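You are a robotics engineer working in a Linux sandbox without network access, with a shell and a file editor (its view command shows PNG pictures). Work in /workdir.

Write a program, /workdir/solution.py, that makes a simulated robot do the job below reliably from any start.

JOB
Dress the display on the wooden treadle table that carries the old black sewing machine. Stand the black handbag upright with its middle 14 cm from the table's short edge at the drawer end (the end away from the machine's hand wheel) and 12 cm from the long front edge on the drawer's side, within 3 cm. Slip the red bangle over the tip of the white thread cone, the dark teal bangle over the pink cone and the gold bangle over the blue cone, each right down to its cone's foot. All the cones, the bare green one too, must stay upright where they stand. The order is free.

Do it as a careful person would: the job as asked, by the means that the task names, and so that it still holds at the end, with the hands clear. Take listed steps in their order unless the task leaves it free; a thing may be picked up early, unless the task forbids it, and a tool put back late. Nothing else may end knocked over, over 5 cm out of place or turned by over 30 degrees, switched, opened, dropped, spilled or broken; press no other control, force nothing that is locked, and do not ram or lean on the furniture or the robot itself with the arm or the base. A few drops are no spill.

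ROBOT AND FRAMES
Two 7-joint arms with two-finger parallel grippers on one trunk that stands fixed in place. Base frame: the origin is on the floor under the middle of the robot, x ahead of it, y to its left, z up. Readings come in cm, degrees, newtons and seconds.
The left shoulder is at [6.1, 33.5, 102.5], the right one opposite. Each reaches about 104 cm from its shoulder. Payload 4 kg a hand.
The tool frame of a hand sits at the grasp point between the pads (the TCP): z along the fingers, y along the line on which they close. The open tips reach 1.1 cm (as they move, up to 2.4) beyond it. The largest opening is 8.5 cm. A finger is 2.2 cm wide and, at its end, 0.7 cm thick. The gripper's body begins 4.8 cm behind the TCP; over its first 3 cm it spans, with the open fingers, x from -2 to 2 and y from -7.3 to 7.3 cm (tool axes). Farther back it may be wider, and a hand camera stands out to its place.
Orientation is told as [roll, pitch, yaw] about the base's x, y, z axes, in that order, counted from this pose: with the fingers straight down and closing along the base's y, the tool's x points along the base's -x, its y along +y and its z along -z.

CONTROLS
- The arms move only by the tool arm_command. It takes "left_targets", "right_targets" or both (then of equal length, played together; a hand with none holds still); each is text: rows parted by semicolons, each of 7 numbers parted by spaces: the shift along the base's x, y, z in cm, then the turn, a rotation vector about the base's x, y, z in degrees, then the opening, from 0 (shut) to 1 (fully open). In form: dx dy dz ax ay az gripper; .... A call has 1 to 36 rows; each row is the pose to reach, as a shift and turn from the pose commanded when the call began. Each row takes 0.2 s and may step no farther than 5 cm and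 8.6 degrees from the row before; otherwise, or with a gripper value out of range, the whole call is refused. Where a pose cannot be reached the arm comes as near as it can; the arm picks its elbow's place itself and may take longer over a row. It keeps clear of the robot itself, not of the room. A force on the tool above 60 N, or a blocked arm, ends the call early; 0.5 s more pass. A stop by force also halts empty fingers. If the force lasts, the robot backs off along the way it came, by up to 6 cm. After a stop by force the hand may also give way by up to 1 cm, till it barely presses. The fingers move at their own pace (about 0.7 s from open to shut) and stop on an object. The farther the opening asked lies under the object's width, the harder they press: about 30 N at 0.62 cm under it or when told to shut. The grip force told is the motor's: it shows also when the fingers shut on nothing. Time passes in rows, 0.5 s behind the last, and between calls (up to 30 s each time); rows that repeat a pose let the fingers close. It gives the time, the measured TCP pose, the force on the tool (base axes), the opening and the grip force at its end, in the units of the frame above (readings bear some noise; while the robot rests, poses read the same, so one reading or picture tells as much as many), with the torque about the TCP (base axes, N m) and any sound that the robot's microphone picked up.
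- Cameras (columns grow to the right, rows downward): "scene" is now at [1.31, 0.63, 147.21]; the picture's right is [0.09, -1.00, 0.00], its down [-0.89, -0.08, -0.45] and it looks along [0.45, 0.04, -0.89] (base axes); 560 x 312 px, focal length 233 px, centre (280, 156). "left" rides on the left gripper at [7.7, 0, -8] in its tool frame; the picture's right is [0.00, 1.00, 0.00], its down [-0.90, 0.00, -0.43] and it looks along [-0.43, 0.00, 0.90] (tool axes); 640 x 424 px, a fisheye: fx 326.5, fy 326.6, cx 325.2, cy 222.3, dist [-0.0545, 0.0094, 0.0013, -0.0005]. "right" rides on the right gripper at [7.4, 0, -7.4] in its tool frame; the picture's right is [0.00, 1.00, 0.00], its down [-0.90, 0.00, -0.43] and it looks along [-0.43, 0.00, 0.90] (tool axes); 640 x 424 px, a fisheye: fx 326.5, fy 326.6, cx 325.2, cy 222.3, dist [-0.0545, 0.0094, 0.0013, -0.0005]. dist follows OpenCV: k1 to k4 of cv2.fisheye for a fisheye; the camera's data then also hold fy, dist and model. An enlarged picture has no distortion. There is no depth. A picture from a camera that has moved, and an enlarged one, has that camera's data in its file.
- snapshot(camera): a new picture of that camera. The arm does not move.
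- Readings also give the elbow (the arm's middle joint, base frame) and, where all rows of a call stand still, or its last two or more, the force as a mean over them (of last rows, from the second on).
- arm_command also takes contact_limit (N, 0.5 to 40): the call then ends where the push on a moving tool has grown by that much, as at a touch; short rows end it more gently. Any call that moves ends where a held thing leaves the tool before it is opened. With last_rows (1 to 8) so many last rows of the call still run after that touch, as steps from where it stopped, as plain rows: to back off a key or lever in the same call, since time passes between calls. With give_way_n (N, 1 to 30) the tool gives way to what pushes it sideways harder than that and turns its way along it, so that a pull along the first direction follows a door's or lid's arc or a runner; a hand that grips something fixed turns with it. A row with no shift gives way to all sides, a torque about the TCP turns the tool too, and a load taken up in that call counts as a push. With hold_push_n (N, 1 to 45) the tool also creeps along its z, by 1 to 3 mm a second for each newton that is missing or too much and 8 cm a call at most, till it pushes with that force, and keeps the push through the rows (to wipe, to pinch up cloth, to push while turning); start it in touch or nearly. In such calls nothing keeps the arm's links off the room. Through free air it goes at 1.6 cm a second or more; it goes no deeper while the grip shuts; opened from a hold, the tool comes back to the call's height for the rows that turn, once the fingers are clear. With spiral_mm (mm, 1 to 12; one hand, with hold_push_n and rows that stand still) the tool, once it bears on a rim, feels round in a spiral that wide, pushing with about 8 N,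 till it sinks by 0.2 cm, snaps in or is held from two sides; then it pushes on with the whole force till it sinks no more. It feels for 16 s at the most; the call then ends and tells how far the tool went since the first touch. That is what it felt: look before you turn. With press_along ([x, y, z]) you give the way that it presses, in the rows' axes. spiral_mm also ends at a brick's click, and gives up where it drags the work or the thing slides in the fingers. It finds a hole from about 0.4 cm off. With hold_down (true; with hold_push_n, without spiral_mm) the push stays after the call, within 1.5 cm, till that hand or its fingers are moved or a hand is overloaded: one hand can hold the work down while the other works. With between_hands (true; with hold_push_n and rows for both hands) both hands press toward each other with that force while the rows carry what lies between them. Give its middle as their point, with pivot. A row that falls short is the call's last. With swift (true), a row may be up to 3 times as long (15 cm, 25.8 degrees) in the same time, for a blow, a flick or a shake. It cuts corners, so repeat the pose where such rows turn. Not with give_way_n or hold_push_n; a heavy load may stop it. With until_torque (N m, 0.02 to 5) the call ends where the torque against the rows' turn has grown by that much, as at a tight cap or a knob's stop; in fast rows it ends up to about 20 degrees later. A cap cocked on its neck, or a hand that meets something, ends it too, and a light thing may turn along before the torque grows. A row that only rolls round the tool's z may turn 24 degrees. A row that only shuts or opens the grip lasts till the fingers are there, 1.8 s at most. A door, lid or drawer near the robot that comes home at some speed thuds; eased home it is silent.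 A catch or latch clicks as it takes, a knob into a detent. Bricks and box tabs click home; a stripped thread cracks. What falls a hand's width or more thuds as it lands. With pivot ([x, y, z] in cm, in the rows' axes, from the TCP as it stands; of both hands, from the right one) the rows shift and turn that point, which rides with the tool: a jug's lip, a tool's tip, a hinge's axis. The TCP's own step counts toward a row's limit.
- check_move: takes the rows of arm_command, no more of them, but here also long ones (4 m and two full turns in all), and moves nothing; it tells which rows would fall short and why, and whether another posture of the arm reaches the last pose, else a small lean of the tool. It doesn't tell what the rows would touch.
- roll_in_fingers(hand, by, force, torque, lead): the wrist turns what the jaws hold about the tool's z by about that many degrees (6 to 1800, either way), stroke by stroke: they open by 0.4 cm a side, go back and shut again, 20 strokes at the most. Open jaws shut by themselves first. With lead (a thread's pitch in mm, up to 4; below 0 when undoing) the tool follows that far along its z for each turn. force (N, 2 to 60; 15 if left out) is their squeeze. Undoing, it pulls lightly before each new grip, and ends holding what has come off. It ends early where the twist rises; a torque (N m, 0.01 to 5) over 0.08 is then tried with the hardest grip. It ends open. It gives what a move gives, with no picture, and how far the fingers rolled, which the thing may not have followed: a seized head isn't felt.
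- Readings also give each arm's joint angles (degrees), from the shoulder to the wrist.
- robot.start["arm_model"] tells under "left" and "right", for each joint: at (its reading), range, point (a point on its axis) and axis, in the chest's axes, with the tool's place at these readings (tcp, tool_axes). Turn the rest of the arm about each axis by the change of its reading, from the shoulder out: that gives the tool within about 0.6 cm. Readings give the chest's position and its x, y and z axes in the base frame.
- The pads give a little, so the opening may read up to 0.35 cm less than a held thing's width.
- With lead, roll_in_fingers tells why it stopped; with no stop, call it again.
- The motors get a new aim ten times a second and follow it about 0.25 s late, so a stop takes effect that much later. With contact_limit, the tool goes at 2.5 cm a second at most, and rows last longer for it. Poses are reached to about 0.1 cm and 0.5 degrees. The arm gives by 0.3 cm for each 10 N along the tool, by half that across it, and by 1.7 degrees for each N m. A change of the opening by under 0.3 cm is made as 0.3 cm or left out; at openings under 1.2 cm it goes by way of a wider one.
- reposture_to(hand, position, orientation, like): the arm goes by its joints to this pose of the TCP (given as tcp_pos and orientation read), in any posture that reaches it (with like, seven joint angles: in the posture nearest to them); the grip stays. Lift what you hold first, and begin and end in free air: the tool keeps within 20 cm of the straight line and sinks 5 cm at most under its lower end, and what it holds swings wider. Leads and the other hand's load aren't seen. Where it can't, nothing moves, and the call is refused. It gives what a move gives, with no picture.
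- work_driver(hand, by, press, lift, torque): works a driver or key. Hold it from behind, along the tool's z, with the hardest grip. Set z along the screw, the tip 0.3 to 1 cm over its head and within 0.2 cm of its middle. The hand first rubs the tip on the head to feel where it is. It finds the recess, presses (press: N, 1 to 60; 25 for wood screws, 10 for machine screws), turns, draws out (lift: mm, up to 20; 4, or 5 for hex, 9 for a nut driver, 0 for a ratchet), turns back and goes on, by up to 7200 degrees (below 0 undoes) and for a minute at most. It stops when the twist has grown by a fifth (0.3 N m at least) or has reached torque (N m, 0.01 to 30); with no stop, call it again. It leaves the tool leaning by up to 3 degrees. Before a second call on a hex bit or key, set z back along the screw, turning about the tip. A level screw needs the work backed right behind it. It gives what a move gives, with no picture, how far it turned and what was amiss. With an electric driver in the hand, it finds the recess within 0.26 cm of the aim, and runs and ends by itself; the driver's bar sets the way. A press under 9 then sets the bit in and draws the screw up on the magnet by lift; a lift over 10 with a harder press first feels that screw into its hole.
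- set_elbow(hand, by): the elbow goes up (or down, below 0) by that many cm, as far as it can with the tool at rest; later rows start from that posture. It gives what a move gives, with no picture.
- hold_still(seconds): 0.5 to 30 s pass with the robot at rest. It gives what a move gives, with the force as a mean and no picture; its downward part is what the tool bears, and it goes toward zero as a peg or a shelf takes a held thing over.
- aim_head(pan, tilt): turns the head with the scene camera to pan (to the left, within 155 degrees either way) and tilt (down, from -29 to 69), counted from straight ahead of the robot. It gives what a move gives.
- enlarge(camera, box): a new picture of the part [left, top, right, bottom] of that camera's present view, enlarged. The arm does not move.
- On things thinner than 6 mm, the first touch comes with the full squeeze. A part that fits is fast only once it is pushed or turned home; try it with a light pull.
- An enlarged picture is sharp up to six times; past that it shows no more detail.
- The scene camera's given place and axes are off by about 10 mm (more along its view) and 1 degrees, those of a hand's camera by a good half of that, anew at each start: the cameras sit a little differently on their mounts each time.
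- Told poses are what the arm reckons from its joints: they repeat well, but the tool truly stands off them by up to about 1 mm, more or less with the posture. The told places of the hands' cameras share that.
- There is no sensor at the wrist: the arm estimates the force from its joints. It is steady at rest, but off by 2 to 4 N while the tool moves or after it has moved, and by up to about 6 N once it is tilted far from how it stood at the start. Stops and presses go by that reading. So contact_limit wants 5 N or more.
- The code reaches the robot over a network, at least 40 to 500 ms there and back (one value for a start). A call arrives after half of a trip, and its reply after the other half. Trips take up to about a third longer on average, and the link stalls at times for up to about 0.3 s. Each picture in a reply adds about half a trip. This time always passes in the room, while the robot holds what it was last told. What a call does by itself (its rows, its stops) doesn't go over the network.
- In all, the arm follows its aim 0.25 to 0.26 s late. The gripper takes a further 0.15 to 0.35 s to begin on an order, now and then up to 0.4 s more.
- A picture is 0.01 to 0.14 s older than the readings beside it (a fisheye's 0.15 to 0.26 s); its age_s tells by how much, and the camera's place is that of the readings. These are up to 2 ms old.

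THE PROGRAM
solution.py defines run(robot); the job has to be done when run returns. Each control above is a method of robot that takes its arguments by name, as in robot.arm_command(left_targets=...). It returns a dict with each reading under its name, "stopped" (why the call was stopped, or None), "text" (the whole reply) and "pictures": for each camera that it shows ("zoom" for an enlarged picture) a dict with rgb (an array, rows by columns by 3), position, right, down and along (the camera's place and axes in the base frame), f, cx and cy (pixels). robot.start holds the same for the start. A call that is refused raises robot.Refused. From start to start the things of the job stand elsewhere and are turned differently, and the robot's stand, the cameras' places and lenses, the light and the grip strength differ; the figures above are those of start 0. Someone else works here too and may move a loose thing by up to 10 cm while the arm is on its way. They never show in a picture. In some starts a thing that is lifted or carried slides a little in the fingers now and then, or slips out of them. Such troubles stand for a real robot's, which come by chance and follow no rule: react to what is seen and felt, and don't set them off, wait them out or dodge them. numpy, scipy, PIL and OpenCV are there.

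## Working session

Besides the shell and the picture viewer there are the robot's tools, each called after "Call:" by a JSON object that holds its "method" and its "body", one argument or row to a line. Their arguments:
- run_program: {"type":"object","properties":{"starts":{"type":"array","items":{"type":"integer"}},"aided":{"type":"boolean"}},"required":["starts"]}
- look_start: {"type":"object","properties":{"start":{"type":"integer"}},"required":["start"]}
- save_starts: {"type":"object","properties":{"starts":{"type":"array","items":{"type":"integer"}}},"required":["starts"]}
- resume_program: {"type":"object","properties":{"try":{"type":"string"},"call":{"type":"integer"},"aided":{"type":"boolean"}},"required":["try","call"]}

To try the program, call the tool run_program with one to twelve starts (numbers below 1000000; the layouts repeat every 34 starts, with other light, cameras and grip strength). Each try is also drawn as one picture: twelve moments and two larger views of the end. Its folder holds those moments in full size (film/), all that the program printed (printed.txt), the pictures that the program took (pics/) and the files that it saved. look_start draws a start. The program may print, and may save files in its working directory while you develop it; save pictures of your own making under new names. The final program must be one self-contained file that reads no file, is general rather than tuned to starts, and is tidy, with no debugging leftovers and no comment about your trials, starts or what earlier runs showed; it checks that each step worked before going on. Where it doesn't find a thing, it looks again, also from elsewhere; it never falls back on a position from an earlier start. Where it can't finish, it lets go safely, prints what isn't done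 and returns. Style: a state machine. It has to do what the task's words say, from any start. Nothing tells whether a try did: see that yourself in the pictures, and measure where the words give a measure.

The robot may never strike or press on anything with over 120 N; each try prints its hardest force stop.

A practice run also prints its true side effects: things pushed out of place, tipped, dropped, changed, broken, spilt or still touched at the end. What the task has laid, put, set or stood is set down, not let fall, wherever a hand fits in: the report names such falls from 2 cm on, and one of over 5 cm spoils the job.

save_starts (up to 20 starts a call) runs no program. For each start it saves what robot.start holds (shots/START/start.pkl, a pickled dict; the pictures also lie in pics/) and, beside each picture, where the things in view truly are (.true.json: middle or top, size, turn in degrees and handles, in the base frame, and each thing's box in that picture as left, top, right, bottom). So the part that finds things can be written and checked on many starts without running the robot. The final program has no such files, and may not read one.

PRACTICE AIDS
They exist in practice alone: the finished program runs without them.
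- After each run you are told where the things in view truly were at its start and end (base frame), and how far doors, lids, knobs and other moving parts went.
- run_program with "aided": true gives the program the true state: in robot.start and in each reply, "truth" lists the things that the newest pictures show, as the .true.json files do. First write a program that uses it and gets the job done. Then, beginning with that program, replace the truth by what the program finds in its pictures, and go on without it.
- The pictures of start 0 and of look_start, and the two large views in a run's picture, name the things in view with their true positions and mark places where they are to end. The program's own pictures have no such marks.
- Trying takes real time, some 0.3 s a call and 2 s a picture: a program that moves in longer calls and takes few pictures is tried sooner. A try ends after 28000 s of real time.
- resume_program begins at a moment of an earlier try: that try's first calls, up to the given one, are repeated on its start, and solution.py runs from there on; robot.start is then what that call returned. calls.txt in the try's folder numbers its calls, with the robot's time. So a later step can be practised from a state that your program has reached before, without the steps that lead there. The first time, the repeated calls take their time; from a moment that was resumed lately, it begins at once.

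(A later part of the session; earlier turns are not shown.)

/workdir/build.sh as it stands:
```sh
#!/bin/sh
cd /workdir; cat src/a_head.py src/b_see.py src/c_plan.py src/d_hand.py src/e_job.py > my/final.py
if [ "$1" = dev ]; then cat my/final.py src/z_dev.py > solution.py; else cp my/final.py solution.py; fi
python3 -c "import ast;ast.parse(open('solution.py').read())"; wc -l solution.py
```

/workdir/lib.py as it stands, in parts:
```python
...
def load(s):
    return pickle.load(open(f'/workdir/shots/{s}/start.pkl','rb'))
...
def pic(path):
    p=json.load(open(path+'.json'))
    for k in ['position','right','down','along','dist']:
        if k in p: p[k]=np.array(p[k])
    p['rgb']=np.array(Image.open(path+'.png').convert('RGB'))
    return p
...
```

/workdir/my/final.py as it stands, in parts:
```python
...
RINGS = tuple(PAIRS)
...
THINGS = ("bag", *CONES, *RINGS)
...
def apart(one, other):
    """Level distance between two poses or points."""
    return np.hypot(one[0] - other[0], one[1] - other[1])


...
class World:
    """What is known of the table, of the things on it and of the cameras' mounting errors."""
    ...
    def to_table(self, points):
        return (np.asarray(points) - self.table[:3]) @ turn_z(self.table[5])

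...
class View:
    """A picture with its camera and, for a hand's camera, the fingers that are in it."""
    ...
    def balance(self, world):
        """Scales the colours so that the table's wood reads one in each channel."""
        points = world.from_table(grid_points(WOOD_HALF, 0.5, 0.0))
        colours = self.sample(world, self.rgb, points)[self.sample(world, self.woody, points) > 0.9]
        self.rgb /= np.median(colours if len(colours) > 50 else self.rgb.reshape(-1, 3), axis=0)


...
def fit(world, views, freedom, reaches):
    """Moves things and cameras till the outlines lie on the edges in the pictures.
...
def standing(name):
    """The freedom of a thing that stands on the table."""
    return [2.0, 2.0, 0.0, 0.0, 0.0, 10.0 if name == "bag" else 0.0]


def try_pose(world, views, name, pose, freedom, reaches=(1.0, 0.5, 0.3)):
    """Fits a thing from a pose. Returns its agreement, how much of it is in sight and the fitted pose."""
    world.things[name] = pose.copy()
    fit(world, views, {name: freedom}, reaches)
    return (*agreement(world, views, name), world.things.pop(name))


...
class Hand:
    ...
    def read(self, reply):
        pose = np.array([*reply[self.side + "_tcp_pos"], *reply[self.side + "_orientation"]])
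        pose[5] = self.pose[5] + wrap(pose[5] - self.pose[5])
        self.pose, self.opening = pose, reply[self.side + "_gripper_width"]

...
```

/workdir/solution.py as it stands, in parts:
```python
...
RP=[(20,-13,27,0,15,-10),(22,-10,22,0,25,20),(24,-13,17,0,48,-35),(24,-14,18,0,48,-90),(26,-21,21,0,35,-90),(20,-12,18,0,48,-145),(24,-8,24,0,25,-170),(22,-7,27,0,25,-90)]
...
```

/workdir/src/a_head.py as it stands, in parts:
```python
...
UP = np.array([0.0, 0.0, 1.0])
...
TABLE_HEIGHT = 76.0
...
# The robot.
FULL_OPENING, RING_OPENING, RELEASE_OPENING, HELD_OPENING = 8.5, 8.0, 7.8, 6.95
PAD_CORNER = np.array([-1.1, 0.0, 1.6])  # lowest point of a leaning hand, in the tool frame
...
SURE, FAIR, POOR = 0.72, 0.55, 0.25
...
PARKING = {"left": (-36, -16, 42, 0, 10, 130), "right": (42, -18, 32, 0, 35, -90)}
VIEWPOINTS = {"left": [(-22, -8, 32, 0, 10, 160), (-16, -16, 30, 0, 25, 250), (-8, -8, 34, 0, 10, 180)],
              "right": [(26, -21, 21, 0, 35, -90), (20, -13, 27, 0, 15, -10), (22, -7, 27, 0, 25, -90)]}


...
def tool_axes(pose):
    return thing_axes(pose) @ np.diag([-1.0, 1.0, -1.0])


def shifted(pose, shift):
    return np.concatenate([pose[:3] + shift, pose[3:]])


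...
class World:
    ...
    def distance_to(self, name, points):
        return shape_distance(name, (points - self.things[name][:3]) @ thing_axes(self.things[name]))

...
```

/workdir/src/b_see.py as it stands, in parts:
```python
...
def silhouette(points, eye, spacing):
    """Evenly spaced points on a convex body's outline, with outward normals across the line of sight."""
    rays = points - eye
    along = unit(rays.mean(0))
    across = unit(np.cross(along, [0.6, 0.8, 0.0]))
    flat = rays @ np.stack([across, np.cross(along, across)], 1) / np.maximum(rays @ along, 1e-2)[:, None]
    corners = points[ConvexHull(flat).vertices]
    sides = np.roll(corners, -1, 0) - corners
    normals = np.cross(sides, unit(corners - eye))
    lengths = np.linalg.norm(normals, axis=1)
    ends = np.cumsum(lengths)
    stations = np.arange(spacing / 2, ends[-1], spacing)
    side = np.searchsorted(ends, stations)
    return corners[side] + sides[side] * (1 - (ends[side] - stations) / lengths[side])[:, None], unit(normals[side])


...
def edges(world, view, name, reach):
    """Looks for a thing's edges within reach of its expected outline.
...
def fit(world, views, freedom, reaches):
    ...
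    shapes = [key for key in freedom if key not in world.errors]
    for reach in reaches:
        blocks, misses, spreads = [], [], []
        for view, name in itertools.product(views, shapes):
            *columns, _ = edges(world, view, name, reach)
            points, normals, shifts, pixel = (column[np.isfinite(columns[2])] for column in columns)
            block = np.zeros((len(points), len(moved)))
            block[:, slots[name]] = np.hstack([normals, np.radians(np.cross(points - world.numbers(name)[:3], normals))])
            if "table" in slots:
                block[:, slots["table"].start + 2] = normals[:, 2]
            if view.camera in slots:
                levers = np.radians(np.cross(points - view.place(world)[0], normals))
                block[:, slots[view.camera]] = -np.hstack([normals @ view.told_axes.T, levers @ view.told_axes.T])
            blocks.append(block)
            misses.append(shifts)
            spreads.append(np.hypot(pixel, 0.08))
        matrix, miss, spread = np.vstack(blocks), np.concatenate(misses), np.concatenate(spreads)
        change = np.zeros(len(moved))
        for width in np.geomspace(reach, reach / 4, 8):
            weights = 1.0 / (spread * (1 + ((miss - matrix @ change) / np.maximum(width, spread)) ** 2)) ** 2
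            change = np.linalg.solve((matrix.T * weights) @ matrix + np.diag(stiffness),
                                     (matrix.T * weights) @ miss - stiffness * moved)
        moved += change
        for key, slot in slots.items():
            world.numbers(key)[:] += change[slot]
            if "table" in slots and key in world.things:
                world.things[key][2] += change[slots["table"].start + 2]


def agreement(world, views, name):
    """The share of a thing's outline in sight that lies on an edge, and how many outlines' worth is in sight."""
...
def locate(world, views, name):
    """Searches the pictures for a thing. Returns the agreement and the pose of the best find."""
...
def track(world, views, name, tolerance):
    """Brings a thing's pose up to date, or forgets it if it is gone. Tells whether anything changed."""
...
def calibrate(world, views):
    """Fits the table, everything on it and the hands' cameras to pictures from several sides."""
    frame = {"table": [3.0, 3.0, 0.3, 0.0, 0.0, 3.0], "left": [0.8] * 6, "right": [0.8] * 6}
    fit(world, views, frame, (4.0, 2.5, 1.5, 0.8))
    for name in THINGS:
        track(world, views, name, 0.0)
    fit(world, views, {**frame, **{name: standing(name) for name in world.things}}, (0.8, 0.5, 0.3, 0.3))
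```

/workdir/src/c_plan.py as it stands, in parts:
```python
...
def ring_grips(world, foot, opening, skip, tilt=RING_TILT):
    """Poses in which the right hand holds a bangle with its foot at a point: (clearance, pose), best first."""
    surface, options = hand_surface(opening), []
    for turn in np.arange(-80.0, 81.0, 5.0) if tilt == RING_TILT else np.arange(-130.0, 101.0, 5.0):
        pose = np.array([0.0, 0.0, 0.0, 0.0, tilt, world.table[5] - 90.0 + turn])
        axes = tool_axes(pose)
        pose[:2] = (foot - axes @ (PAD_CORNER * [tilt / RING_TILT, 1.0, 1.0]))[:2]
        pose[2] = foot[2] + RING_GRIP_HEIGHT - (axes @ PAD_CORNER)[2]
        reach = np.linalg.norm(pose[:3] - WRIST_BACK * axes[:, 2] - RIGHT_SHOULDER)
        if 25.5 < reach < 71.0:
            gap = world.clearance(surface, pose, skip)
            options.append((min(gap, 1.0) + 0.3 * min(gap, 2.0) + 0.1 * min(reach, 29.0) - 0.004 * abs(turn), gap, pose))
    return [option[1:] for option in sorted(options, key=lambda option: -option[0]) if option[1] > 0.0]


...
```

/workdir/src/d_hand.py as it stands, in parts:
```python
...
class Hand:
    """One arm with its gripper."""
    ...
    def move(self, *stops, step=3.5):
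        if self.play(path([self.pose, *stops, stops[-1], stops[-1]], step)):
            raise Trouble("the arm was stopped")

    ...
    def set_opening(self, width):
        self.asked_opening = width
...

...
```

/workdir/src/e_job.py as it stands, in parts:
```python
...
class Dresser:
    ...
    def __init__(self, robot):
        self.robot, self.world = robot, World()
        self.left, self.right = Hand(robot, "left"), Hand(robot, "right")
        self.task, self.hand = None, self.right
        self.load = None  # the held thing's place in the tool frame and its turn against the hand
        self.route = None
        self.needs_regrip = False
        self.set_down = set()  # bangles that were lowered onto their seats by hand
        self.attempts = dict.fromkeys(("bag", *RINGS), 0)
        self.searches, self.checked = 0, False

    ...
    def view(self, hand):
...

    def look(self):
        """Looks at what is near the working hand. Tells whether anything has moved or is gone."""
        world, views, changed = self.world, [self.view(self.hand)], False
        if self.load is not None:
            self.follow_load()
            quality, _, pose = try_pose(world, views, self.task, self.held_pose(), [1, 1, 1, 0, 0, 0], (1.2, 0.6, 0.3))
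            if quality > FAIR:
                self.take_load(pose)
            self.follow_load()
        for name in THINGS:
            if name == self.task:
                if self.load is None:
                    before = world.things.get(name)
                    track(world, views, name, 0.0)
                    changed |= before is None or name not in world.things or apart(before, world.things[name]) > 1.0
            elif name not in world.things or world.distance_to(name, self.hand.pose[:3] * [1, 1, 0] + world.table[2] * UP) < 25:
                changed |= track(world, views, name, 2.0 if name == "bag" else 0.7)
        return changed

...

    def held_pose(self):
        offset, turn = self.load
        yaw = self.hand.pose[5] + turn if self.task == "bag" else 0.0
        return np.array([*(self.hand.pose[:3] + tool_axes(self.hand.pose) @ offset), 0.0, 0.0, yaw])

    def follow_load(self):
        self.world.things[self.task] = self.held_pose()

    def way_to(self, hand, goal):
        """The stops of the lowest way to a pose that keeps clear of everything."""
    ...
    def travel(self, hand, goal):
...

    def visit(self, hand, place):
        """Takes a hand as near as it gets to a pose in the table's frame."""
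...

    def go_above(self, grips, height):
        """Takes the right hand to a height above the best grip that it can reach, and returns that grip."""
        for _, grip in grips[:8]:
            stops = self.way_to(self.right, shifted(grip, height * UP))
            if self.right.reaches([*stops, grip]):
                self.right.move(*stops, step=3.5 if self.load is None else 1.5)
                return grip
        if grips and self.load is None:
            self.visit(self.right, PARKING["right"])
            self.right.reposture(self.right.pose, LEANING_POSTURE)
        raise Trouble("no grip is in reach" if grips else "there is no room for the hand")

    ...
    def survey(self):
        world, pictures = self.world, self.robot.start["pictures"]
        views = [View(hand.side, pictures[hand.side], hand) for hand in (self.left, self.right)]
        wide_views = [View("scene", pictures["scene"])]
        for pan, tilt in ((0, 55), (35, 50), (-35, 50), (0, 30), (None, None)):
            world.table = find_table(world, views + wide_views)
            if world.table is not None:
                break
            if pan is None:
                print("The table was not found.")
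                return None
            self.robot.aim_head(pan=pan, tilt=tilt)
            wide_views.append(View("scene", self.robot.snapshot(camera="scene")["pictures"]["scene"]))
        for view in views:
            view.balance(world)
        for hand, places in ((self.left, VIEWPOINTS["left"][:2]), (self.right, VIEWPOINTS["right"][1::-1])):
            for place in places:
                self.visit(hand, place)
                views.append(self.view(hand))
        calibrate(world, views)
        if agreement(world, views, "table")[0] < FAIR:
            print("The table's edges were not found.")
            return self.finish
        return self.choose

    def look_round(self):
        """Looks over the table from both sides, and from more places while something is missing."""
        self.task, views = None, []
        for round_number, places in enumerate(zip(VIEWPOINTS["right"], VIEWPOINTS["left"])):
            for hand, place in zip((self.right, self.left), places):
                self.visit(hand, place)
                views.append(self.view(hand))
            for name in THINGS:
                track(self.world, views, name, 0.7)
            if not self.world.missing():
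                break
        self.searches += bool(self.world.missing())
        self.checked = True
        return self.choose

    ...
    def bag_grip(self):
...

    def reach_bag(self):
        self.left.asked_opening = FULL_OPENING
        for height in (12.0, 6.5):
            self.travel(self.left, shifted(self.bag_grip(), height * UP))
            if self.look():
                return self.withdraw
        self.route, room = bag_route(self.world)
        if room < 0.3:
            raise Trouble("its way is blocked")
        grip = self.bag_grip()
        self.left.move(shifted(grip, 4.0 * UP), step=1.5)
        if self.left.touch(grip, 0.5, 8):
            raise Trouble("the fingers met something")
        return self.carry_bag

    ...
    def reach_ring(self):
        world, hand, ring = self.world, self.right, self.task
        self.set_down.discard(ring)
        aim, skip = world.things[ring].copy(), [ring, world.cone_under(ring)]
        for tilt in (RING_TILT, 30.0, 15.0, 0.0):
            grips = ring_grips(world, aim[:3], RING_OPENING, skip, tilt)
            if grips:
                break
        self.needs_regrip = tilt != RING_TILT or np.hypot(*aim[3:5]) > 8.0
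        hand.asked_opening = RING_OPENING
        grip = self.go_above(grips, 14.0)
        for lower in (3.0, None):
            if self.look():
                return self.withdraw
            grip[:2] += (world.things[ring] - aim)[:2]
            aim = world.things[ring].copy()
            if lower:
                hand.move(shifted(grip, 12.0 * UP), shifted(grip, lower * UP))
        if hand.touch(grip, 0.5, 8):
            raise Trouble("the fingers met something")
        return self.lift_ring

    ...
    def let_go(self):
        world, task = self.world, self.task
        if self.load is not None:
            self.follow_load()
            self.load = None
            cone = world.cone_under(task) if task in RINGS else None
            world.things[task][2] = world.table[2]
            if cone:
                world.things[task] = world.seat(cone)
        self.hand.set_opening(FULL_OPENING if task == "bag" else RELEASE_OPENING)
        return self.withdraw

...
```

Call:
{"method": "run_program", "body": {
  "starts": [48,56,59,40,67,72],
  "aided": true
}}

```text
start 48: the program ran to its end; ended at 34 s after 22 calls; force stops 0; side effects: none; picture: runs/010_start48/film.png
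truly, at the start (base frame, cm): quilted handbag middle [51.6, 12.4, 83.7], turned -68.0 degrees; treadle table top top [65.5, 13.5, 76.0], turned -70.0 degrees; bangle middle [54.9, -5.7, 76.9], turned -90.0 degrees; thread cone middle [65.5, 0.3, 81.7], turned -90.0 degrees; bangle middle [58.2, -14.6, 76.9], turned -90.0 degrees; thread cone middle [68.7, -8.6, 81.7], turned 63.0 degrees; bangle middle [61.4, -23.6, 76.9], turned -90.0 degrees; thread cone middle [72.6, -17.6, 81.7], turned 176.0 degrees; thread cone middle [40.6, 33.7, 81.7], turned -168.0 degrees
truly, at the end (base frame, cm): quilted handbag middle [51.6, 12.4, 83.7], turned -68.0 degrees; treadle table top top [65.5, 13.5, 76.0], turned -70.0 degrees; bangle middle [54.9, -5.7, 76.9], turned -90.0 degrees; thread cone middle [65.5, 0.3, 81.7], turned -90.0 degrees; bangle middle [58.2, -14.6, 76.9], turned -90.0 degrees; thread cone middle [68.7, -8.6, 81.7], turned 63.0 degrees; bangle middle [61.4, -23.6, 76.9], turned -90.0 degrees; thread cone middle [72.6, -17.6, 81.7], turned 176.0 degrees; thread cone middle [40.6, 33.7, 81.7], turned -168.0 degrees; old sewing machine hand wheel middle [83.9, -3.4, 89.2], turned to -0.0 degrees (shut 0.0, open 360.0); treadle table drawer middle [49.1, 35.8, 68.4], slid to 0.0 (shut 0.0, open 22.5)
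truly, parts that move: old sewing machine hand wheel turns from 0 (shut) to 360 (open) degrees: -0 at the start, -0 to -0 on the way, -0 at the end; treadle table drawer slides from 0 (shut) to 225 (open) mm: 0 at the start, 0 to 0 on the way, 0 at the end

start 56: the program ran to its end; ended at 44 s after 22 calls; force stops 0; side effects: none; picture: runs/010_start56/film.png
truly, at the start (base frame, cm): quilted handbag middle [52.6, 15.2, 83.7], turned -68.0 degrees; bangle middle [54.9, -4.2, 76.9], turned -90.0 degrees; thread cone middle [65.5, 1.8, 81.7], turned -90.0 degrees; bangle middle [58.2, -13.1, 76.9], turned -90.0 degrees; thread cone middle [69.4, -9.2, 81.7], turned 14.0 degrees; bangle middle [61.4, -22.1, 76.9], turned -90.0 degrees; thread cone middle [71.5, -19.4, 81.7], turned -50.0 degrees; thread cone middle [42.8, 37.3, 81.7], turned -28.0 degrees
truly, at the end (base frame, cm): quilted handbag middle [52.6, 15.2, 83.7], turned -68.0 degrees; treadle table top top [65.5, 13.5, 76.0], turned -70.0 degrees; bangle middle [54.9, -4.2, 76.9], turned -90.0 degrees; thread cone middle [65.5, 1.8, 81.7], turned -90.0 degrees; bangle middle [58.2, -13.1, 76.9], turned -90.0 degrees; thread cone middle [69.4, -9.2, 81.7], turned 14.0 degrees; bangle middle [61.4, -22.1, 76.9], turned -90.0 degrees; thread cone middle [71.5, -19.4, 81.7], turned -50.0 degrees; thread cone middle [42.8, 37.3, 81.7], turned -28.0 degrees; old sewing machine hand wheel middle [83.9, -3.4, 89.2], turned to -0.0 degrees (shut 0.0, open 360.0); treadle table drawer middle [49.1, 35.8, 68.4], slid to 0.0 (shut 0.0, open 22.5)
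truly, parts that move: old sewing machine hand wheel turns from 0 (shut) to 360 (open) degrees: -0 at the start, -0 to -0 on the way, -0 at the end; treadle table drawer slides from 0 (shut) to 225 (open) mm: 0 at the start, 0 to 0 on the way, 0 at the end

start 59: the program ran to its end; ended at 38 s after 22 calls; force stops 0; side effects: none; picture: runs/010_start59/film.png
truly, at the start (base frame, cm): quilted handbag middle [41.5, 5.2, 83.7], turned -68.0 degrees; treadle table top top [55.5, 3.5, 76.0], turned -70.0 degrees; bangle middle [44.3, -12.6, 76.9], turned -89.0 degrees; thread cone middle [55.1, -5.8, 81.7], turned 37.0 degrees; bangle middle [47.0, -23.1, 76.9], turned -90.0 degrees; thread cone middle [59.4, -17.7, 81.7], turned 124.0 degrees; bangle middle [50.3, -32.0, 76.9], turned -90.0 degrees; thread cone middle [63.1, -28.7, 81.7], turned -104.0 degrees; thread cone middle [41.6, 29.7, 81.7], turned 37.0 degrees; old sewing machine hand wheel middle [73.9, -13.4, 89.2], turned to -0.0 degrees (shut 0.0, open 360.0)
truly, at the end (base frame, cm): quilted handbag middle [41.5, 5.2, 83.7], turned -68.0 degrees; treadle table top top [55.5, 3.5, 76.0], turned -70.0 degrees; bangle middle [44.3, -12.6, 76.9], turned -89.0 degrees; thread cone middle [55.1, -5.8, 81.7], turned 37.0 degrees; bangle middle [47.0, -23.1, 76.9], turned -90.0 degrees; thread cone middle [59.4, -17.7, 81.7], turned 124.0 degrees; bangle middle [50.3, -32.0, 76.9], turned -90.0 degrees; thread cone middle [63.1, -28.7, 81.7], turned -104.0 degrees; thread cone middle [41.6, 29.7, 81.7], turned 37.0 degrees; old sewing machine hand wheel middle [73.9, -13.4, 89.2], turned to -0.0 degrees (shut 0.0, open 360.0); treadle table drawer middle [39.1,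 25.8, 68.4], slid to 0.0 (shut 0.0, open 22.5)
truly, parts that move: old sewing machine hand wheel turns from 0 (shut) to 360 (open) degrees: -0 at the start, -0 to -0 on the way, -0 at the end; treadle table drawer slides from 0 (shut) to 225 (open) mm: 0 at the start, 0 to 0 on the way, 0 at the end

start 40: the program ran to its end; ended at 39 s after 22 calls; force stops 0; side effects: none; picture: runs/010_start40/film.png
truly, at the start (base frame, cm): quilted handbag middle [40.9, 10.2, 83.7], turned -68.0 degrees; treadle table top top [55.5, 8.5, 76.0], turned -70.0 degrees; bangle middle [43.2, -9.2, 76.9], turned -90.0 degrees; thread cone middle [54.9, -2.0, 81.7], turned -157.0 degrees; bangle middle [46.4, -18.1, 76.9], turned -90.0 degrees; thread cone middle [58.6, -14.9, 81.7], turned 117.0 degrees; bangle middle [51.1, -28.2, 76.9], turned -170.0 degrees; thread cone middle [61.3, -23.9, 81.7], turned -90.0 degrees; thread cone middle [30.0, 31.8, 81.7], turned 75.0 degrees
truly, at the end (base frame, cm): quilted handbag middle [40.9, 10.2, 83.7], turned -68.0 degrees; treadle table top top [55.5, 8.5, 76.0], turned -70.0 degrees; bangle middle [43.2, -9.2, 76.9], turned -90.0 degrees; thread cone middle [54.9, -2.0, 81.7], turned -157.0 degrees; bangle middle [46.4, -18.1, 76.9], turned -90.0 degrees; thread cone middle [58.6, -14.9, 81.7], turned 117.0 degrees; bangle middle [51.1, -28.2, 76.9], turned -170.0 degrees; thread cone middle [61.3, -23.9, 81.7], turned -90.0 degrees; thread cone middle [30.0, 31.8, 81.7], turned 75.0 degrees; old sewing machine hand wheel middle [73.9, -8.4, 89.2], turned to -0.0 degrees (shut 0.0, open 360.0); treadle table drawer middle [39.1, 30.8, 68.4], slid to 0.0 (shut 0.0, open 22.5)
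truly, parts that move: old sewing machine hand wheel turns from 0 (shut) to 360 (open) degrees: -0 at the start, -0 to -0 on the way, -0 at the end; treadle table drawer slides from 0 (shut) to 225 (open) mm: 0 at the start, 0 to 0 on the way, 0 at the end

start 67: the program ran to its end; ended at 32 s after 22 calls; force stops 0; side effects: none; picture: runs/010_start67/film.png
truly, at the start (base frame, cm): quilted handbag middle [48.9, 14.1, 83.7], turned -68.0 degrees; bangle middle [54.4, -4.6, 76.9], turned 88.0 degrees; thread cone middle [64.0, 0.7, 81.7], turned 21.0 degrees; bangle middle [54.8, -13.1, 76.9], turned -90.0 degrees; thread cone middle [67.7, -9.0, 81.7], turned 107.0 degrees; bangle middle [58.0, -22.0, 76.9], turned -90.0 degrees; thread cone middle [69.6, -18.9, 81.7], turned -90.0 degrees; thread cone middle [49.9, 32.9, 81.7], turned 161.0 degrees
truly, at the end (base frame, cm): quilted handbag middle [48.9, 14.1, 83.7], turned -68.0 degrees; treadle table top top [60.5, 13.5, 76.0], turned -70.0 degrees; bangle middle [54.4, -4.6, 76.9], turned 88.0 degrees; thread cone middle [64.0, 0.7, 81.7], turned 21.0 degrees; bangle middle [54.8, -13.1, 76.9], turned -90.0 degrees; thread cone middle [67.7, -9.0, 81.7], turned 107.0 degrees; bangle middle [58.0, -22.0, 76.9], turned -90.0 degrees; thread cone middle [69.6, -18.9, 81.7], turned -90.0 degrees; thread cone middle [49.9, 32.9, 81.7], turned 161.0 degrees; old sewing machine hand wheel middle [78.9, -3.4, 89.2], turned to -0.0 degrees (shut 0.0, open 360.0); treadle table drawer middle [44.1, 35.8, 68.4], slid to 0.0 (shut 0.0, open 22.5)
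truly, parts that move: old sewing machine hand wheel turns from 0 (shut) to 360 (open) degrees: -0 at the start, -0 to -0 on the way, -0 at the end; treadle table drawer slides from 0 (shut) to 225 (open) mm: 0 at the start, 0 to 0 on the way, 0 at the end

start 72: the program ran to its end; ended at 33 s after 22 calls; force stops 0; side effects: none; picture: runs/010_start72/film.png
truly, at the start (base frame, cm): quilted handbag middle [43.3, 16.6, 83.7], turned -68.0 degrees; treadle table top top [55.5, 13.5, 76.0], turned -70.0 degrees; bangle middle [44.8, -3.7, 76.9], turned -6.0 degrees; thread cone middle [55.5, 0.2, 81.7], turned -90.0 degrees; bangle middle [48.2, -14.7, 76.9], turned -90.0 degrees; thread cone middle [59.9, -8.6, 81.7], turned -164.0 degrees; bangle middle [51.4, -23.7, 76.9], turned -90.0 degrees; thread cone middle [63.0, -20.5, 81.7], turned -90.0 degrees; thread cone middle [47.1, 36.2, 81.7], turned -174.0 degrees; old sewing machine hand wheel middle [73.9, -3.4, 89.2], turned to -0.0 degrees (shut 0.0, open 360.0)
truly, at the end (base frame, cm): quilted handbag middle [43.3, 16.6, 83.7], turned -68.0 degrees; treadle table top top [55.5, 13.5, 76.0], turned -70.0 degrees; bangle middle [44.8, -3.7, 76.9], turned -6.0 degrees; thread cone middle [55.5, 0.2, 81.7], turned -90.0 degrees; bangle middle [48.2, -14.7, 76.9], turned -90.0 degrees; thread cone middle [59.9, -8.6, 81.7], turned -164.0 degrees; bangle middle [51.4, -23.7, 76.9], turned -90.0 degrees; thread cone middle [63.0, -20.5, 81.7], turned -90.0 degrees; thread cone middle [47.1, 36.2, 81.7], turned -174.0 degrees; old sewing machine hand wheel middle [73.9, -3.4, 89.2], turned to -0.0 degrees (shut 0.0, open 360.0); treadle table drawer middle [39.1,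 35.8, 68.4], slid to 0.0 (shut 0.0, open 22.5)
truly, parts that move: old sewing machine hand wheel turns from 0 (shut) to 360 (open) degrees: -0 at the start, -0 to -0 on the way, -0 at the end; treadle table drawer slides from 0 (shut) to 225 (open) mm: 0 at the start, 0 to 0 on the way, 0 at the end
```

```bash
cd /workdir && cat runs/010_*/trace.txt | grep -v picture | grep -i "row\|stop" | cut -c1-220; cat > t_cal.py <<'EOF'
import sys,glob,json,time,copy
from lib import pic,Image
exec(open('my/final.py').read())
np.set_printoptions(precision=2,suppress=True,linewidth=190)
class FH:
    def __init__(s,pose,opening=8.5): s.pose=np.array(pose); s.opening=opening
def tpose(t): return np.array([*t['centre'][:2],t['centre'][2]-t['size'][2]/2,0,0,t['yaw']])
def dataset(d):
    L=json.load(open(d+'/log.json')); S=json.load(open(d+'/start.json')); F=sorted(f for f in glob.glob(d+'/pics/*.png') if '/000_' not in f)
    V=[View(c,pic(d+'/pics/000_'+c),FH(S[c])) for c in('left','right')]+[View(e['cam'],pic(f[:-4]),FH(e['pose'],e['opening'])) for f,e in zip(F,L)]
    T={}
    for t in S['truth']+sum((e['truth'] for e in L),[]): T[t['name'],tuple(t.get('centre',t.get('top')))]=t
    T=list(T.values()); w=World(); tb=[t for t in T if t['name']=='treadle table top'][0]; w.table=np.array([*tb['top'],0,0,tb['yaw']],float)
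    lx=lambda p:w.to_table(p[:3])[0]
    for n,p in zip(RINGS,sorted([tpose(t) for t in T if t['name']=='bangle'],key=lx)): w.things[n]=p*[1,1,1,0,0,0]
    for n,p in zip(('green','white','pink','blue'),sorted([tpose(t) for t in T if t['name']=='thread cone'],key=lx)): w.things[n]=p*[1,1,1,0,0,0]
    w.things['bag']=tpose([t for t in T if t['name']=='quilted handbag'][0])
    for p in w.things.values(): p[2]=76
    for v in V: v.balance(w)
    return w,V
if __name__=='__main__':
  # 0 left start,1 right start,2-4 left (LP2,LP0,LP1),5-12 right RP
  sets={'now':[0,1,3,4,5,9],'a':[0,1,3,4,6,8,11],'b':[0,1,3,4,5,7,9,10],'c':[0,1,3,4,6,7,9,11],'d':[0,1,3,4,7,8,10],'all':list(range(13))}
  D=[dataset(d) for d in sorted(glob.glob('runs/010_*'))]
  for zs in (.3,.0):
   for k,ix in sets.items():
    out=[]
    for T,V in D:
        w=copy.deepcopy(T); S=[V[i] for i in ix]
        fr={"table":[3,3,zs,0,0,3],"left":[.8]*6,"right":[.8]*6,**{n:standing(n) for n in THINGS}}
        fit(w,S,fr,(2,1.2,.8,.5,.3,.3))
        e=max(apart(w.things[n],T.things[n]) for n in THINGS[1:] if n!='green')
        single=0
        for i in (7,8,10):
            for n in RINGS:
                keep=w.things[n]; q,s,p=try_pose(w,[V[i]],n,keep,standing(n),(.8,.4)); w.things[n]=keep
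                if s>.7: single=max(single,apart(p,T.things[n]))
        out.append([e,single,abs(w.table[2]-76),apart(w.things['bag'],T.things['bag']),apart(w.table,T.table)])
    out=np.array(out); print(zs,k,'things',out[:,0],'single',out[:,1],'z',out[:,2].max().round(2),'bag',out[:,3].max().round(2),'tab',out[:,4].max().round(2),flush=True)
EOF
python3 t_cal.py
```

```text
0.3 now things [0.16 0.14 0.31 0.14 0.21 0.19] single [0.17 0.25 0.26 0.18 0.13 0.22] z 0.14 bag 0.18 tab 0.28
0.3 a things [0.14 0.18 0.3  0.16 0.12 0.21] single [0.14 0.22 0.27 0.15 0.1  0.21] z 0.14 bag 0.18 tab 0.28
0.3 b things [0.13 0.17 0.3  0.14 0.13 0.2 ] single [0.14 0.2  0.25 0.16 0.1  0.21] z 0.12 bag 0.18 tab 0.3
0.3 c things [0.13 0.17 0.28 0.15 0.12 0.21] single [0.15 0.23 0.26 0.15 0.12 0.22] z 0.16 bag 0.17 tab 0.31
0.3 d things [0.16 0.2  0.32 0.15 0.11 0.21] single [0.15 0.2  0.26 0.14 0.1  0.22] z 0.19 bag 0.19 tab 0.3
0.3 all things [0.13 0.18 0.28 0.14 0.12 0.2 ] single [0.14 0.2  0.24 0.14 0.09 0.21] z 0.11 bag 0.19 tab 0.3
0.0 now things [0.16 0.11 0.34 0.14 0.23 0.19] single [0.18 0.19 0.3  0.17 0.09 0.22] z 0.0 bag 0.2 tab 0.28
0.0 a things [0.14 0.17 0.3  0.16 0.12 0.2 ] single [0.16 0.17 0.29 0.15 0.09 0.22] z 0.0 bag 0.19 tab 0.28
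0.0 b things [0.14 0.16 0.31 0.14 0.15 0.2 ] single [0.15 0.18 0.26 0.16 0.08 0.21] z 0.0 bag 0.19 tab 0.3
0.0 c things [0.13 0.17 0.28 0.15 0.12 0.2 ] single [0.16 0.19 0.28 0.16 0.08 0.22] z 0.0 bag 0.19 tab 0.3
0.0 d things [0.16 0.17 0.33 0.15 0.12 0.2 ] single [0.15 0.17 0.28 0.15 0.09 0.22] z 0.0 bag 0.2 tab 0.29
0.0 all things [0.13 0.17 0.29 0.14 0.12 0.2 ] single [0.15 0.17 0.26 0.15 0.08 0.22] z 0.0 bag 0.19 tab 0.3
```

```bash
cd /workdir && cat > t_cal2.py <<'EOF'
from t_cal import *
for d in sorted(glob.glob('runs/010_*')):
    T,V=dataset(d); w=copy.deepcopy(T)
    fr={"table":[3,3,0,0,0,3],"left":[.8]*6,"right":[.8]*6,**{n:standing(n) for n in THINGS}}
    fit(w,V,fr,(2,1.2,.8,.5,.3,.3))
    print(d,(w.table-T.table)[[0,1,5]],' '.join(f'{n}{(w.things[n]-T.things[n])[:2]}' for n in THINGS))
    print('    ',w.errors['right'])
    # per view mean residual by thing
    for n in ('table','bag','white','pink','blue','red','teal','gold'):
        r=[np.nanmedian(s) if len(s)>10 else np.nan for s in (edges(w,v,n,.4)[2] for v in V[5:])]
        if d.endswith(('59','67')): print('       ',n,np.array(r))
    off=[]
    for v in V[5:]:
        u=copy.deepcopy(w); fit(u,[v],{n:standing(n) for n in RINGS},(.4,.3))
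        off.append(np.mean([(u.things[n]-w.things[n])[:2] for n in RINGS],0))
    print('     per view',*off)
EOF
python3 t_cal2.py 2>&1 | grep -v Warn
```

```text
runs/010_start40 [-0.2  -0.14  0.22] bag[-0.08 -0.07] white[-0.05 -0.07] pink[ 0.03 -0.08] blue[ 0.09 -0.08] green[-0.23 -0.06] red[-0.02 -0.12] teal[ 0.01 -0.13] gold[ 0.06 -0.08]
     [ 0.36 -0.34  0.31 -0.07 -0.22 -0.18]
     per view [-0.01  0.01] [ 0.   -0.02] [0. 0.] [-0.   -0.01] [0.01 0.02] [ 0.   -0.01] [-0.01  0.  ] [ 0. -0.]
runs/010_start48 [-0.07  0.05 -0.17] bag[0.09 0.05] white[-0.01  0.06] pink[-0.06  0.08] blue[-0.06  0.06] green[0.14 0.15] red[-0.03  0.13] teal[-0.05  0.11] gold[-0.09  0.15]
     [0.31 0.16 0.91 0.15 0.41 0.07]
     per view [-0.01  0.  ] [-0.04  0.02] [ 0.01 -0.  ] [-0.01  0.01] [ 0.03 -0.03] [-0.03 -0.  ] [ 0.   -0.01] [-0.    0.02]
runs/010_start56 [-0.05 -0.01  0.22] bag[0.15 0.1 ] white[ 0.15 -0.01] pink[ 0.2  -0.02] blue[ 0.28 -0.04] green[-0.07  0.07] red[ 0.16 -0.04] teal[ 0.16 -0.08] gold[0.24 0.02]
     [-0.16  0.8   0.93 -0.32  0.45 -0.12]
     per view [-0.02 -0.01] [-0.   -0.01] [0. 0.] [-0.   -0.01] [-0.02  0.02] [ 0.01 -0.01] [-0.   -0.04] [ 0.04 -0.03]
runs/010_start59 [-0.23  0.04 -0.06] bag[-0.01  0.1 ] white[-0.05  0.13] pink[-0.06  0.05] blue[-0.03 -0.  ] green[0.04 0.24] red[-0.09  0.1 ] teal[-0.11  0.05] gold[-0.11  0.06]
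     [-0.45  0.2   1.31 -0.03 -0.77  0.42]
        table [-0.04 -0.04 -0.   -0.04  0.    0.    0.1  -0.02]
        bag [ 0.07  0.05  0.03  0.03  0.03   nan   nan -0.54]
        white [ 0.04  0.04  0.04  0.05  0.06   nan -0.12  0.05]
        pink [0.03 0.05 0.04 0.04 0.05 0.03 0.04 0.06]
        blue [-0.07 -0.09   nan -0.03 -0.04 -0.02 -0.03 -0.06]
        red [-0.04 -0.05 -0.05 -0.05 -0.06   nan -0.03 -0.06]
        teal [-0.03 -0.04 -0.03 -0.04 -0.06 -0.03 -0.04 -0.05]
        gold [-0.04 -0.03   nan -0.03 -0.03 -0.03 -0.05 -0.08]
     per view [ 0.01 -0.01] [-0.02 -0.01] [-0.01  0.  ] [-0.04  0.02] [-0.    0.02] [ 0.02 -0.01] [-0.01 -0.04] [-0.03 -0.05]
runs/010_start67 [-0.01 -0.07 -0.2 ] bag[0.18 0.07] white[0.11 0.01] pink[ 0.08 -0.03] blue[ 0.11 -0.06] green[0.23 0.1 ] red[0.06 0.03] teal[0.03 0.01] gold[-0.    0.02]
     [ 0.28 -0.28  0.1  -0.19  0.69 -0.95]
        table [ 0.03  0.02  0.03 -0.06  0.02 -0.12  0.01 -0.05]
        bag [ 0.08  0.02 -0.07  0.02  0.11   nan   nan -0.02]
        white [ 0.05  0.04  0.01  0.05  0.05  0.04 -0.07  0.08]
        pink [0.03 0.07 0.04 0.03 0.03 0.04 0.02 0.03]
        blue [-0.09 -0.05  0.05 -0.02 -0.01 -0.01 -0.04 -0.02]
        red [-0.02 -0.04 -0.04 -0.02 -0.03 -0.02 -0.03 -0.03]
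        teal [-0.02 -0.03 -0.06 -0.03 -0.02 -0.03 -0.02 -0.01]
        gold [-0.02 -0.01   nan  0.01 -0.01  0.02  0.02 -0.01]
     per view [ 0.02 -0.06] [-0.05 -0.01] [-0.03  0.05] [-0.01 -0.  ] [ 0.05 -0.02] [-0.05  0.02] [-0.    0.04] [ 0.07 -0.03]
runs/010_start72 [-0.2  -0.22 -0.04] bag[-0.04 -0.03] white[-0.08 -0.15] pink[-0.07 -0.16] blue[-0.03 -0.19] green[-0.04  0.05] red[-0.09 -0.13] teal[-0.1  -0.17] gold[-0.09 -0.16]
     [ 0.54  0.11  0.22 -0.07  0.55 -0.01]
     per view [0.02 0.02] [-0.   -0.02] [-0.02  0.01] [-0.06  0.01] [ 0.03 -0.01] [ 0.02 -0.02] [-0.01 -0.02] [-0.03  0.01]
```

```bash
cd /workdir && python3 - <<'EOF'
def sub(f,a,b):
    s=open(f).read(); assert a in s,(f,a); open(f,'w').write(s.replace(a,b))
A,B,C,D,E=['src/'+n for n in('a_head.py','b_see.py','c_plan.py','d_hand.py','e_job.py')]
sub(A,'8.5, 8.0, 7.8, 6.95','8.5, 8.1, 7.7, 6.95')
sub(A,'''VIEWPOINTS = {"left": [(-22, -8, 32, 0, 10, 160), (-16, -16, 30, 0, 25, 250), (-8, -8, 34, 0, 10, 180)],
              "right": [(26, -21, 21, 0, 35, -90), (20, -13, 27, 0, 15, -10), (22, -7, 27, 0, 25, -90)]}
''','''SURVEY = [("left", (-22, -8, 32, 0, 10, 160)), ("left", (-16, -16, 30, 0, 25, 250)),
          ("right", (22, -11, 23, 0, 25, 20)), ("right", (24, -14, 20, 0, 48, -35)),
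          ("right", (26, -21, 21, 0, 35, -90)), ("right", (24, -9, 24, 0, 25, -170))]
LOOK_ROUND = [[SURVEY[4], SURVEY[0]], [SURVEY[2], SURVEY[1]], [SURVEY[5], ("left", (-8, -10, 30, 0, 10, 100))]]
''')
sub(B,'ConvexHull(flat)','ConvexHull(flat, qhull_options="QJ")')
sub(B,'"table": [3.0, 3.0, 0.3, 0.0, 0.0, 3.0]','"table": [3.0, 3.0, 0.0, 0.0, 0.0, 3.0]')
sub(B,'''            if "table" in slots:
                block[:, slots["table"].start + 2] = normals[:, 2]
''','')
sub(B,'''            if "table" in slots and key in world.things:
                world.things[key][2] += change[slots["table"].start + 2]
''','')
sub(C,'- 0.004 * abs(turn)','- 0.006 * abs(turn)')
sub(E,'''        self.left, self.right = Hand(robot, "left"), Hand(robot, "right")
''','''        self.left, self.right = Hand(robot, "left"), Hand(robot, "right")
        self.hands = {"left": self.left, "right": self.right}
''')
s=open(E).read()
a=s.index('    def look(self):'); b=s.index('    def held_pose')
s=s[:a]+'''    def look(self, tolerance=0.0):
        """Looks at what is near the working hand. Tells whether anything has moved or is gone.

        The thing in work keeps its known pose unless it is seen farther from it than the tolerance.
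        """
        world, views, task = self.world, [self.view(self.hand)], self.task
        before, changed = world.things.get(task), False
        if self.load is not None:
            quality, _, pose = try_pose(world, views, task, self.held_pose(), [1, 1, 1, 0, 0, 0], (1.2, 0.6, 0.3))
            if quality > FAIR:
                self.take_load(pose)
            world.things[task] = self.held_pose()
        elif task is not None and track(world, views, task, tolerance):
            changed = before is None or task not in world.things or apart(before, world.things[task]) > 0.6
        below = np.append(self.hand.pose[:2], TABLE_HEIGHT)
        for name in THINGS:
            if name != task and (name not in world.things or world.distance_to(name, below) < 25.0):
                changed |= track(world, views, name, 1.5 if name == "bag" else 0.7)
        return changed

    def take_load(self, pose):
        offset = (pose - self.hand.pose)[:3] @ tool_axes(self.hand.pose)
        self.load = (offset * [1.0, 0.0, 1.0], pose[5] - self.hand.pose[5])  # the pads centre it

'''+s[b:]
open(E,'w').write(s)
sub(E,'''    def follow_load(self):
        self.world.things[self.task] = self.held_pose()

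''','')
sub(E,'''        self.follow_load()
        hand.move(shifted(hand.pose, max(RING_CARRY''','''        world.things[ring] = self.held_pose()
        hand.move(shifted(hand.pose, max(RING_CARRY''')
sub(E,'''            self.follow_load()
            self.load = None
''','''            world.things[task], self.load = self.held_pose(), None
''')
sub(E,'''        self.hand.set_opening(FULL_OPENING if task == "bag" else RELEASE_OPENING)
''','''        if self.hand.asked_opening == 0:
            self.hand.set_opening(FULL_OPENING if task == "bag" else RELEASE_OPENING)
''')
sub(E,'''        for hand, places in ((self.left, VIEWPOINTS["left"][:2]), (self.right, VIEWPOINTS["right"][1::-1])):
            for place in places:
                self.visit(hand, place)
                views.append(self.view(hand))
''','''        views += self.views_from(SURVEY)
''')
sub(E,'''        for round_number, places in enumerate(zip(VIEWPOINTS["right"], VIEWPOINTS["left"])):
            for hand, place in zip((self.right, self.left), places):
                self.visit(hand, place)
                views.append(self.view(hand))
''','''        for places in LOOK_ROUND:
            views += self.views_from(places)
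''')
sub(E,'''    def go_above(self''','''    def views_from(self, places):
        views = []
        for side, place in places:
            self.visit(self.hands[side], place)
            views.append(self.view(self.hands[side]))
        return views

    def go_above(self''')
sub(E,'''        for height in (12.0, 6.5):
            self.travel(self.left, shifted(self.bag_grip(), height * UP))
            if self.look():
''','''        for height, tolerance in ((12.0, 0.0), (6.5, 1.5)):
            self.travel(self.left, shifted(self.bag_grip(), height * UP))
            if self.look(tolerance):
''')
sub(E,'shifted(grip, lower * UP))','shifted(grip, lower * UP), step=2.0)')
sub('src/z_dev.py','''    def look(self):
        c=super().look()''','''    def look(self,*a):
        c=super().look(*a)''')
EOF
./build.sh dev
cat > t_false.py <<'EOF'
from t_cal import *
rng=np.random.default_rng(1)
for d in sys.argv[1:]:
    L=json.load(open(d+'/log.json')); F=sorted(f for f in glob.glob(d+'/pics/*.png') if '/000_' not in f)
    for k,(f,e) in enumerate(zip(F,L)):
        if len(e['things'])<8: continue
        w=World(); w.table=np.array(e['table']); w.errors={a:np.array(b) for a,b in e['errors'].items()}
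        nxt=L[min(k+1,len(L)-1)]
        w.things={a:np.array(b) for a,b in e['things'].items()}
        if e['held']: continue
        v=View(e['cam'],pic(f[:-4]),FH(e['pose'],e['opening'])); v.balance(w); out=[]
        for n in THINGS:
            keep=w.things.pop(n); q,p=locate(w,[v],n); w.things[n]=keep
            sight=agreement(w,[v],n)[1]
            if p is not None and apart(p,keep)>1.5 and q>.4: out.append(f'{n} FALSE {q:.2f} at {w.to_table(p[:3]).round(1)} (own sight {sight:.1f})')
            elif sight>.5 and (p is None or apart(p,keep)>1.5 or q<FAIR): out.append(f'{n} miss s{sight:.1f} q{q:.2f}')
        print(d[-7:],k,e['cam'],e['task'],*out,sep=' | ',flush=True)
EOF
python3 t_false.py runs/009_start23 > my/f1.txt & python3 t_false.py runs/009_start33; wait; cat my/f1.txt
```

```text
1080 solution.py
start33 | 4 | left | bag
start33 | 5 | left | bag
start33 | 6 | left | bag | green miss s0.9 q0.31
start33 | 7 | right | teal | bag FALSE 0.80 at [-23.1 -14.4   0. ] (own sight 0.2)
start33 | 8 | right | teal | bag FALSE 0.50 at [18.9 -0.2  0. ] (own sight 0.0)
start33 | 12 | right | teal
start33 | 13 | right | red
start33 | 14 | right | red
start33 | 18 | right | red
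start33 | 19 | right | gold | white FALSE 0.44 at [11.5 -0.1  0. ] (own sight 0.9)
start33 | 20 | right | gold
start33 | 24 | right | gold | bag FALSE 0.41 at [24.7  1.7 -0. ] (own sight 0.0)
start33 | 25 | right | None
start33 | 26 | left | None
start23 | 4 | left | bag
start23 | 5 | left | bag
start23 | 6 | left | bag
start23 | 7 | right | teal | pink miss s0.9 q0.29
start23 | 8 | right | teal
start23 | 9 | right | teal | pink miss s0.9 q0.30
start23 | 10 | right | teal | pink miss s0.9 q0.29
start23 | 11 | right | teal
start23 | 12 | right | teal | pink miss s0.9 q0.29
start23 | 13 | right | teal | pink miss s0.9 q0.32
start23 | 14 | right | teal
start23 | 18 | right | teal | gold FALSE 0.43 at [-21.2 -15.1  -0. ] (own sight 0.0)
start23 | 19 | right | red
start23 | 20 | right | red
start23 | 21 | right | red | bag FALSE 0.41 at [2. 0. 0.] (own sight 0.0)
start23 | 22 | right | red
start23 | 23 | right | red
start23 | 27 | right | red | pink miss s0.7 q0.22
start23 | 28 | right | gold
start23 | 29 | right | gold
start23 | 33 | right | gold | bag FALSE 0.56 at [13.1 -0.   0. ] (own sight 0.0)
start23 | 34 | right | None
start23 | 35 | left | None
```

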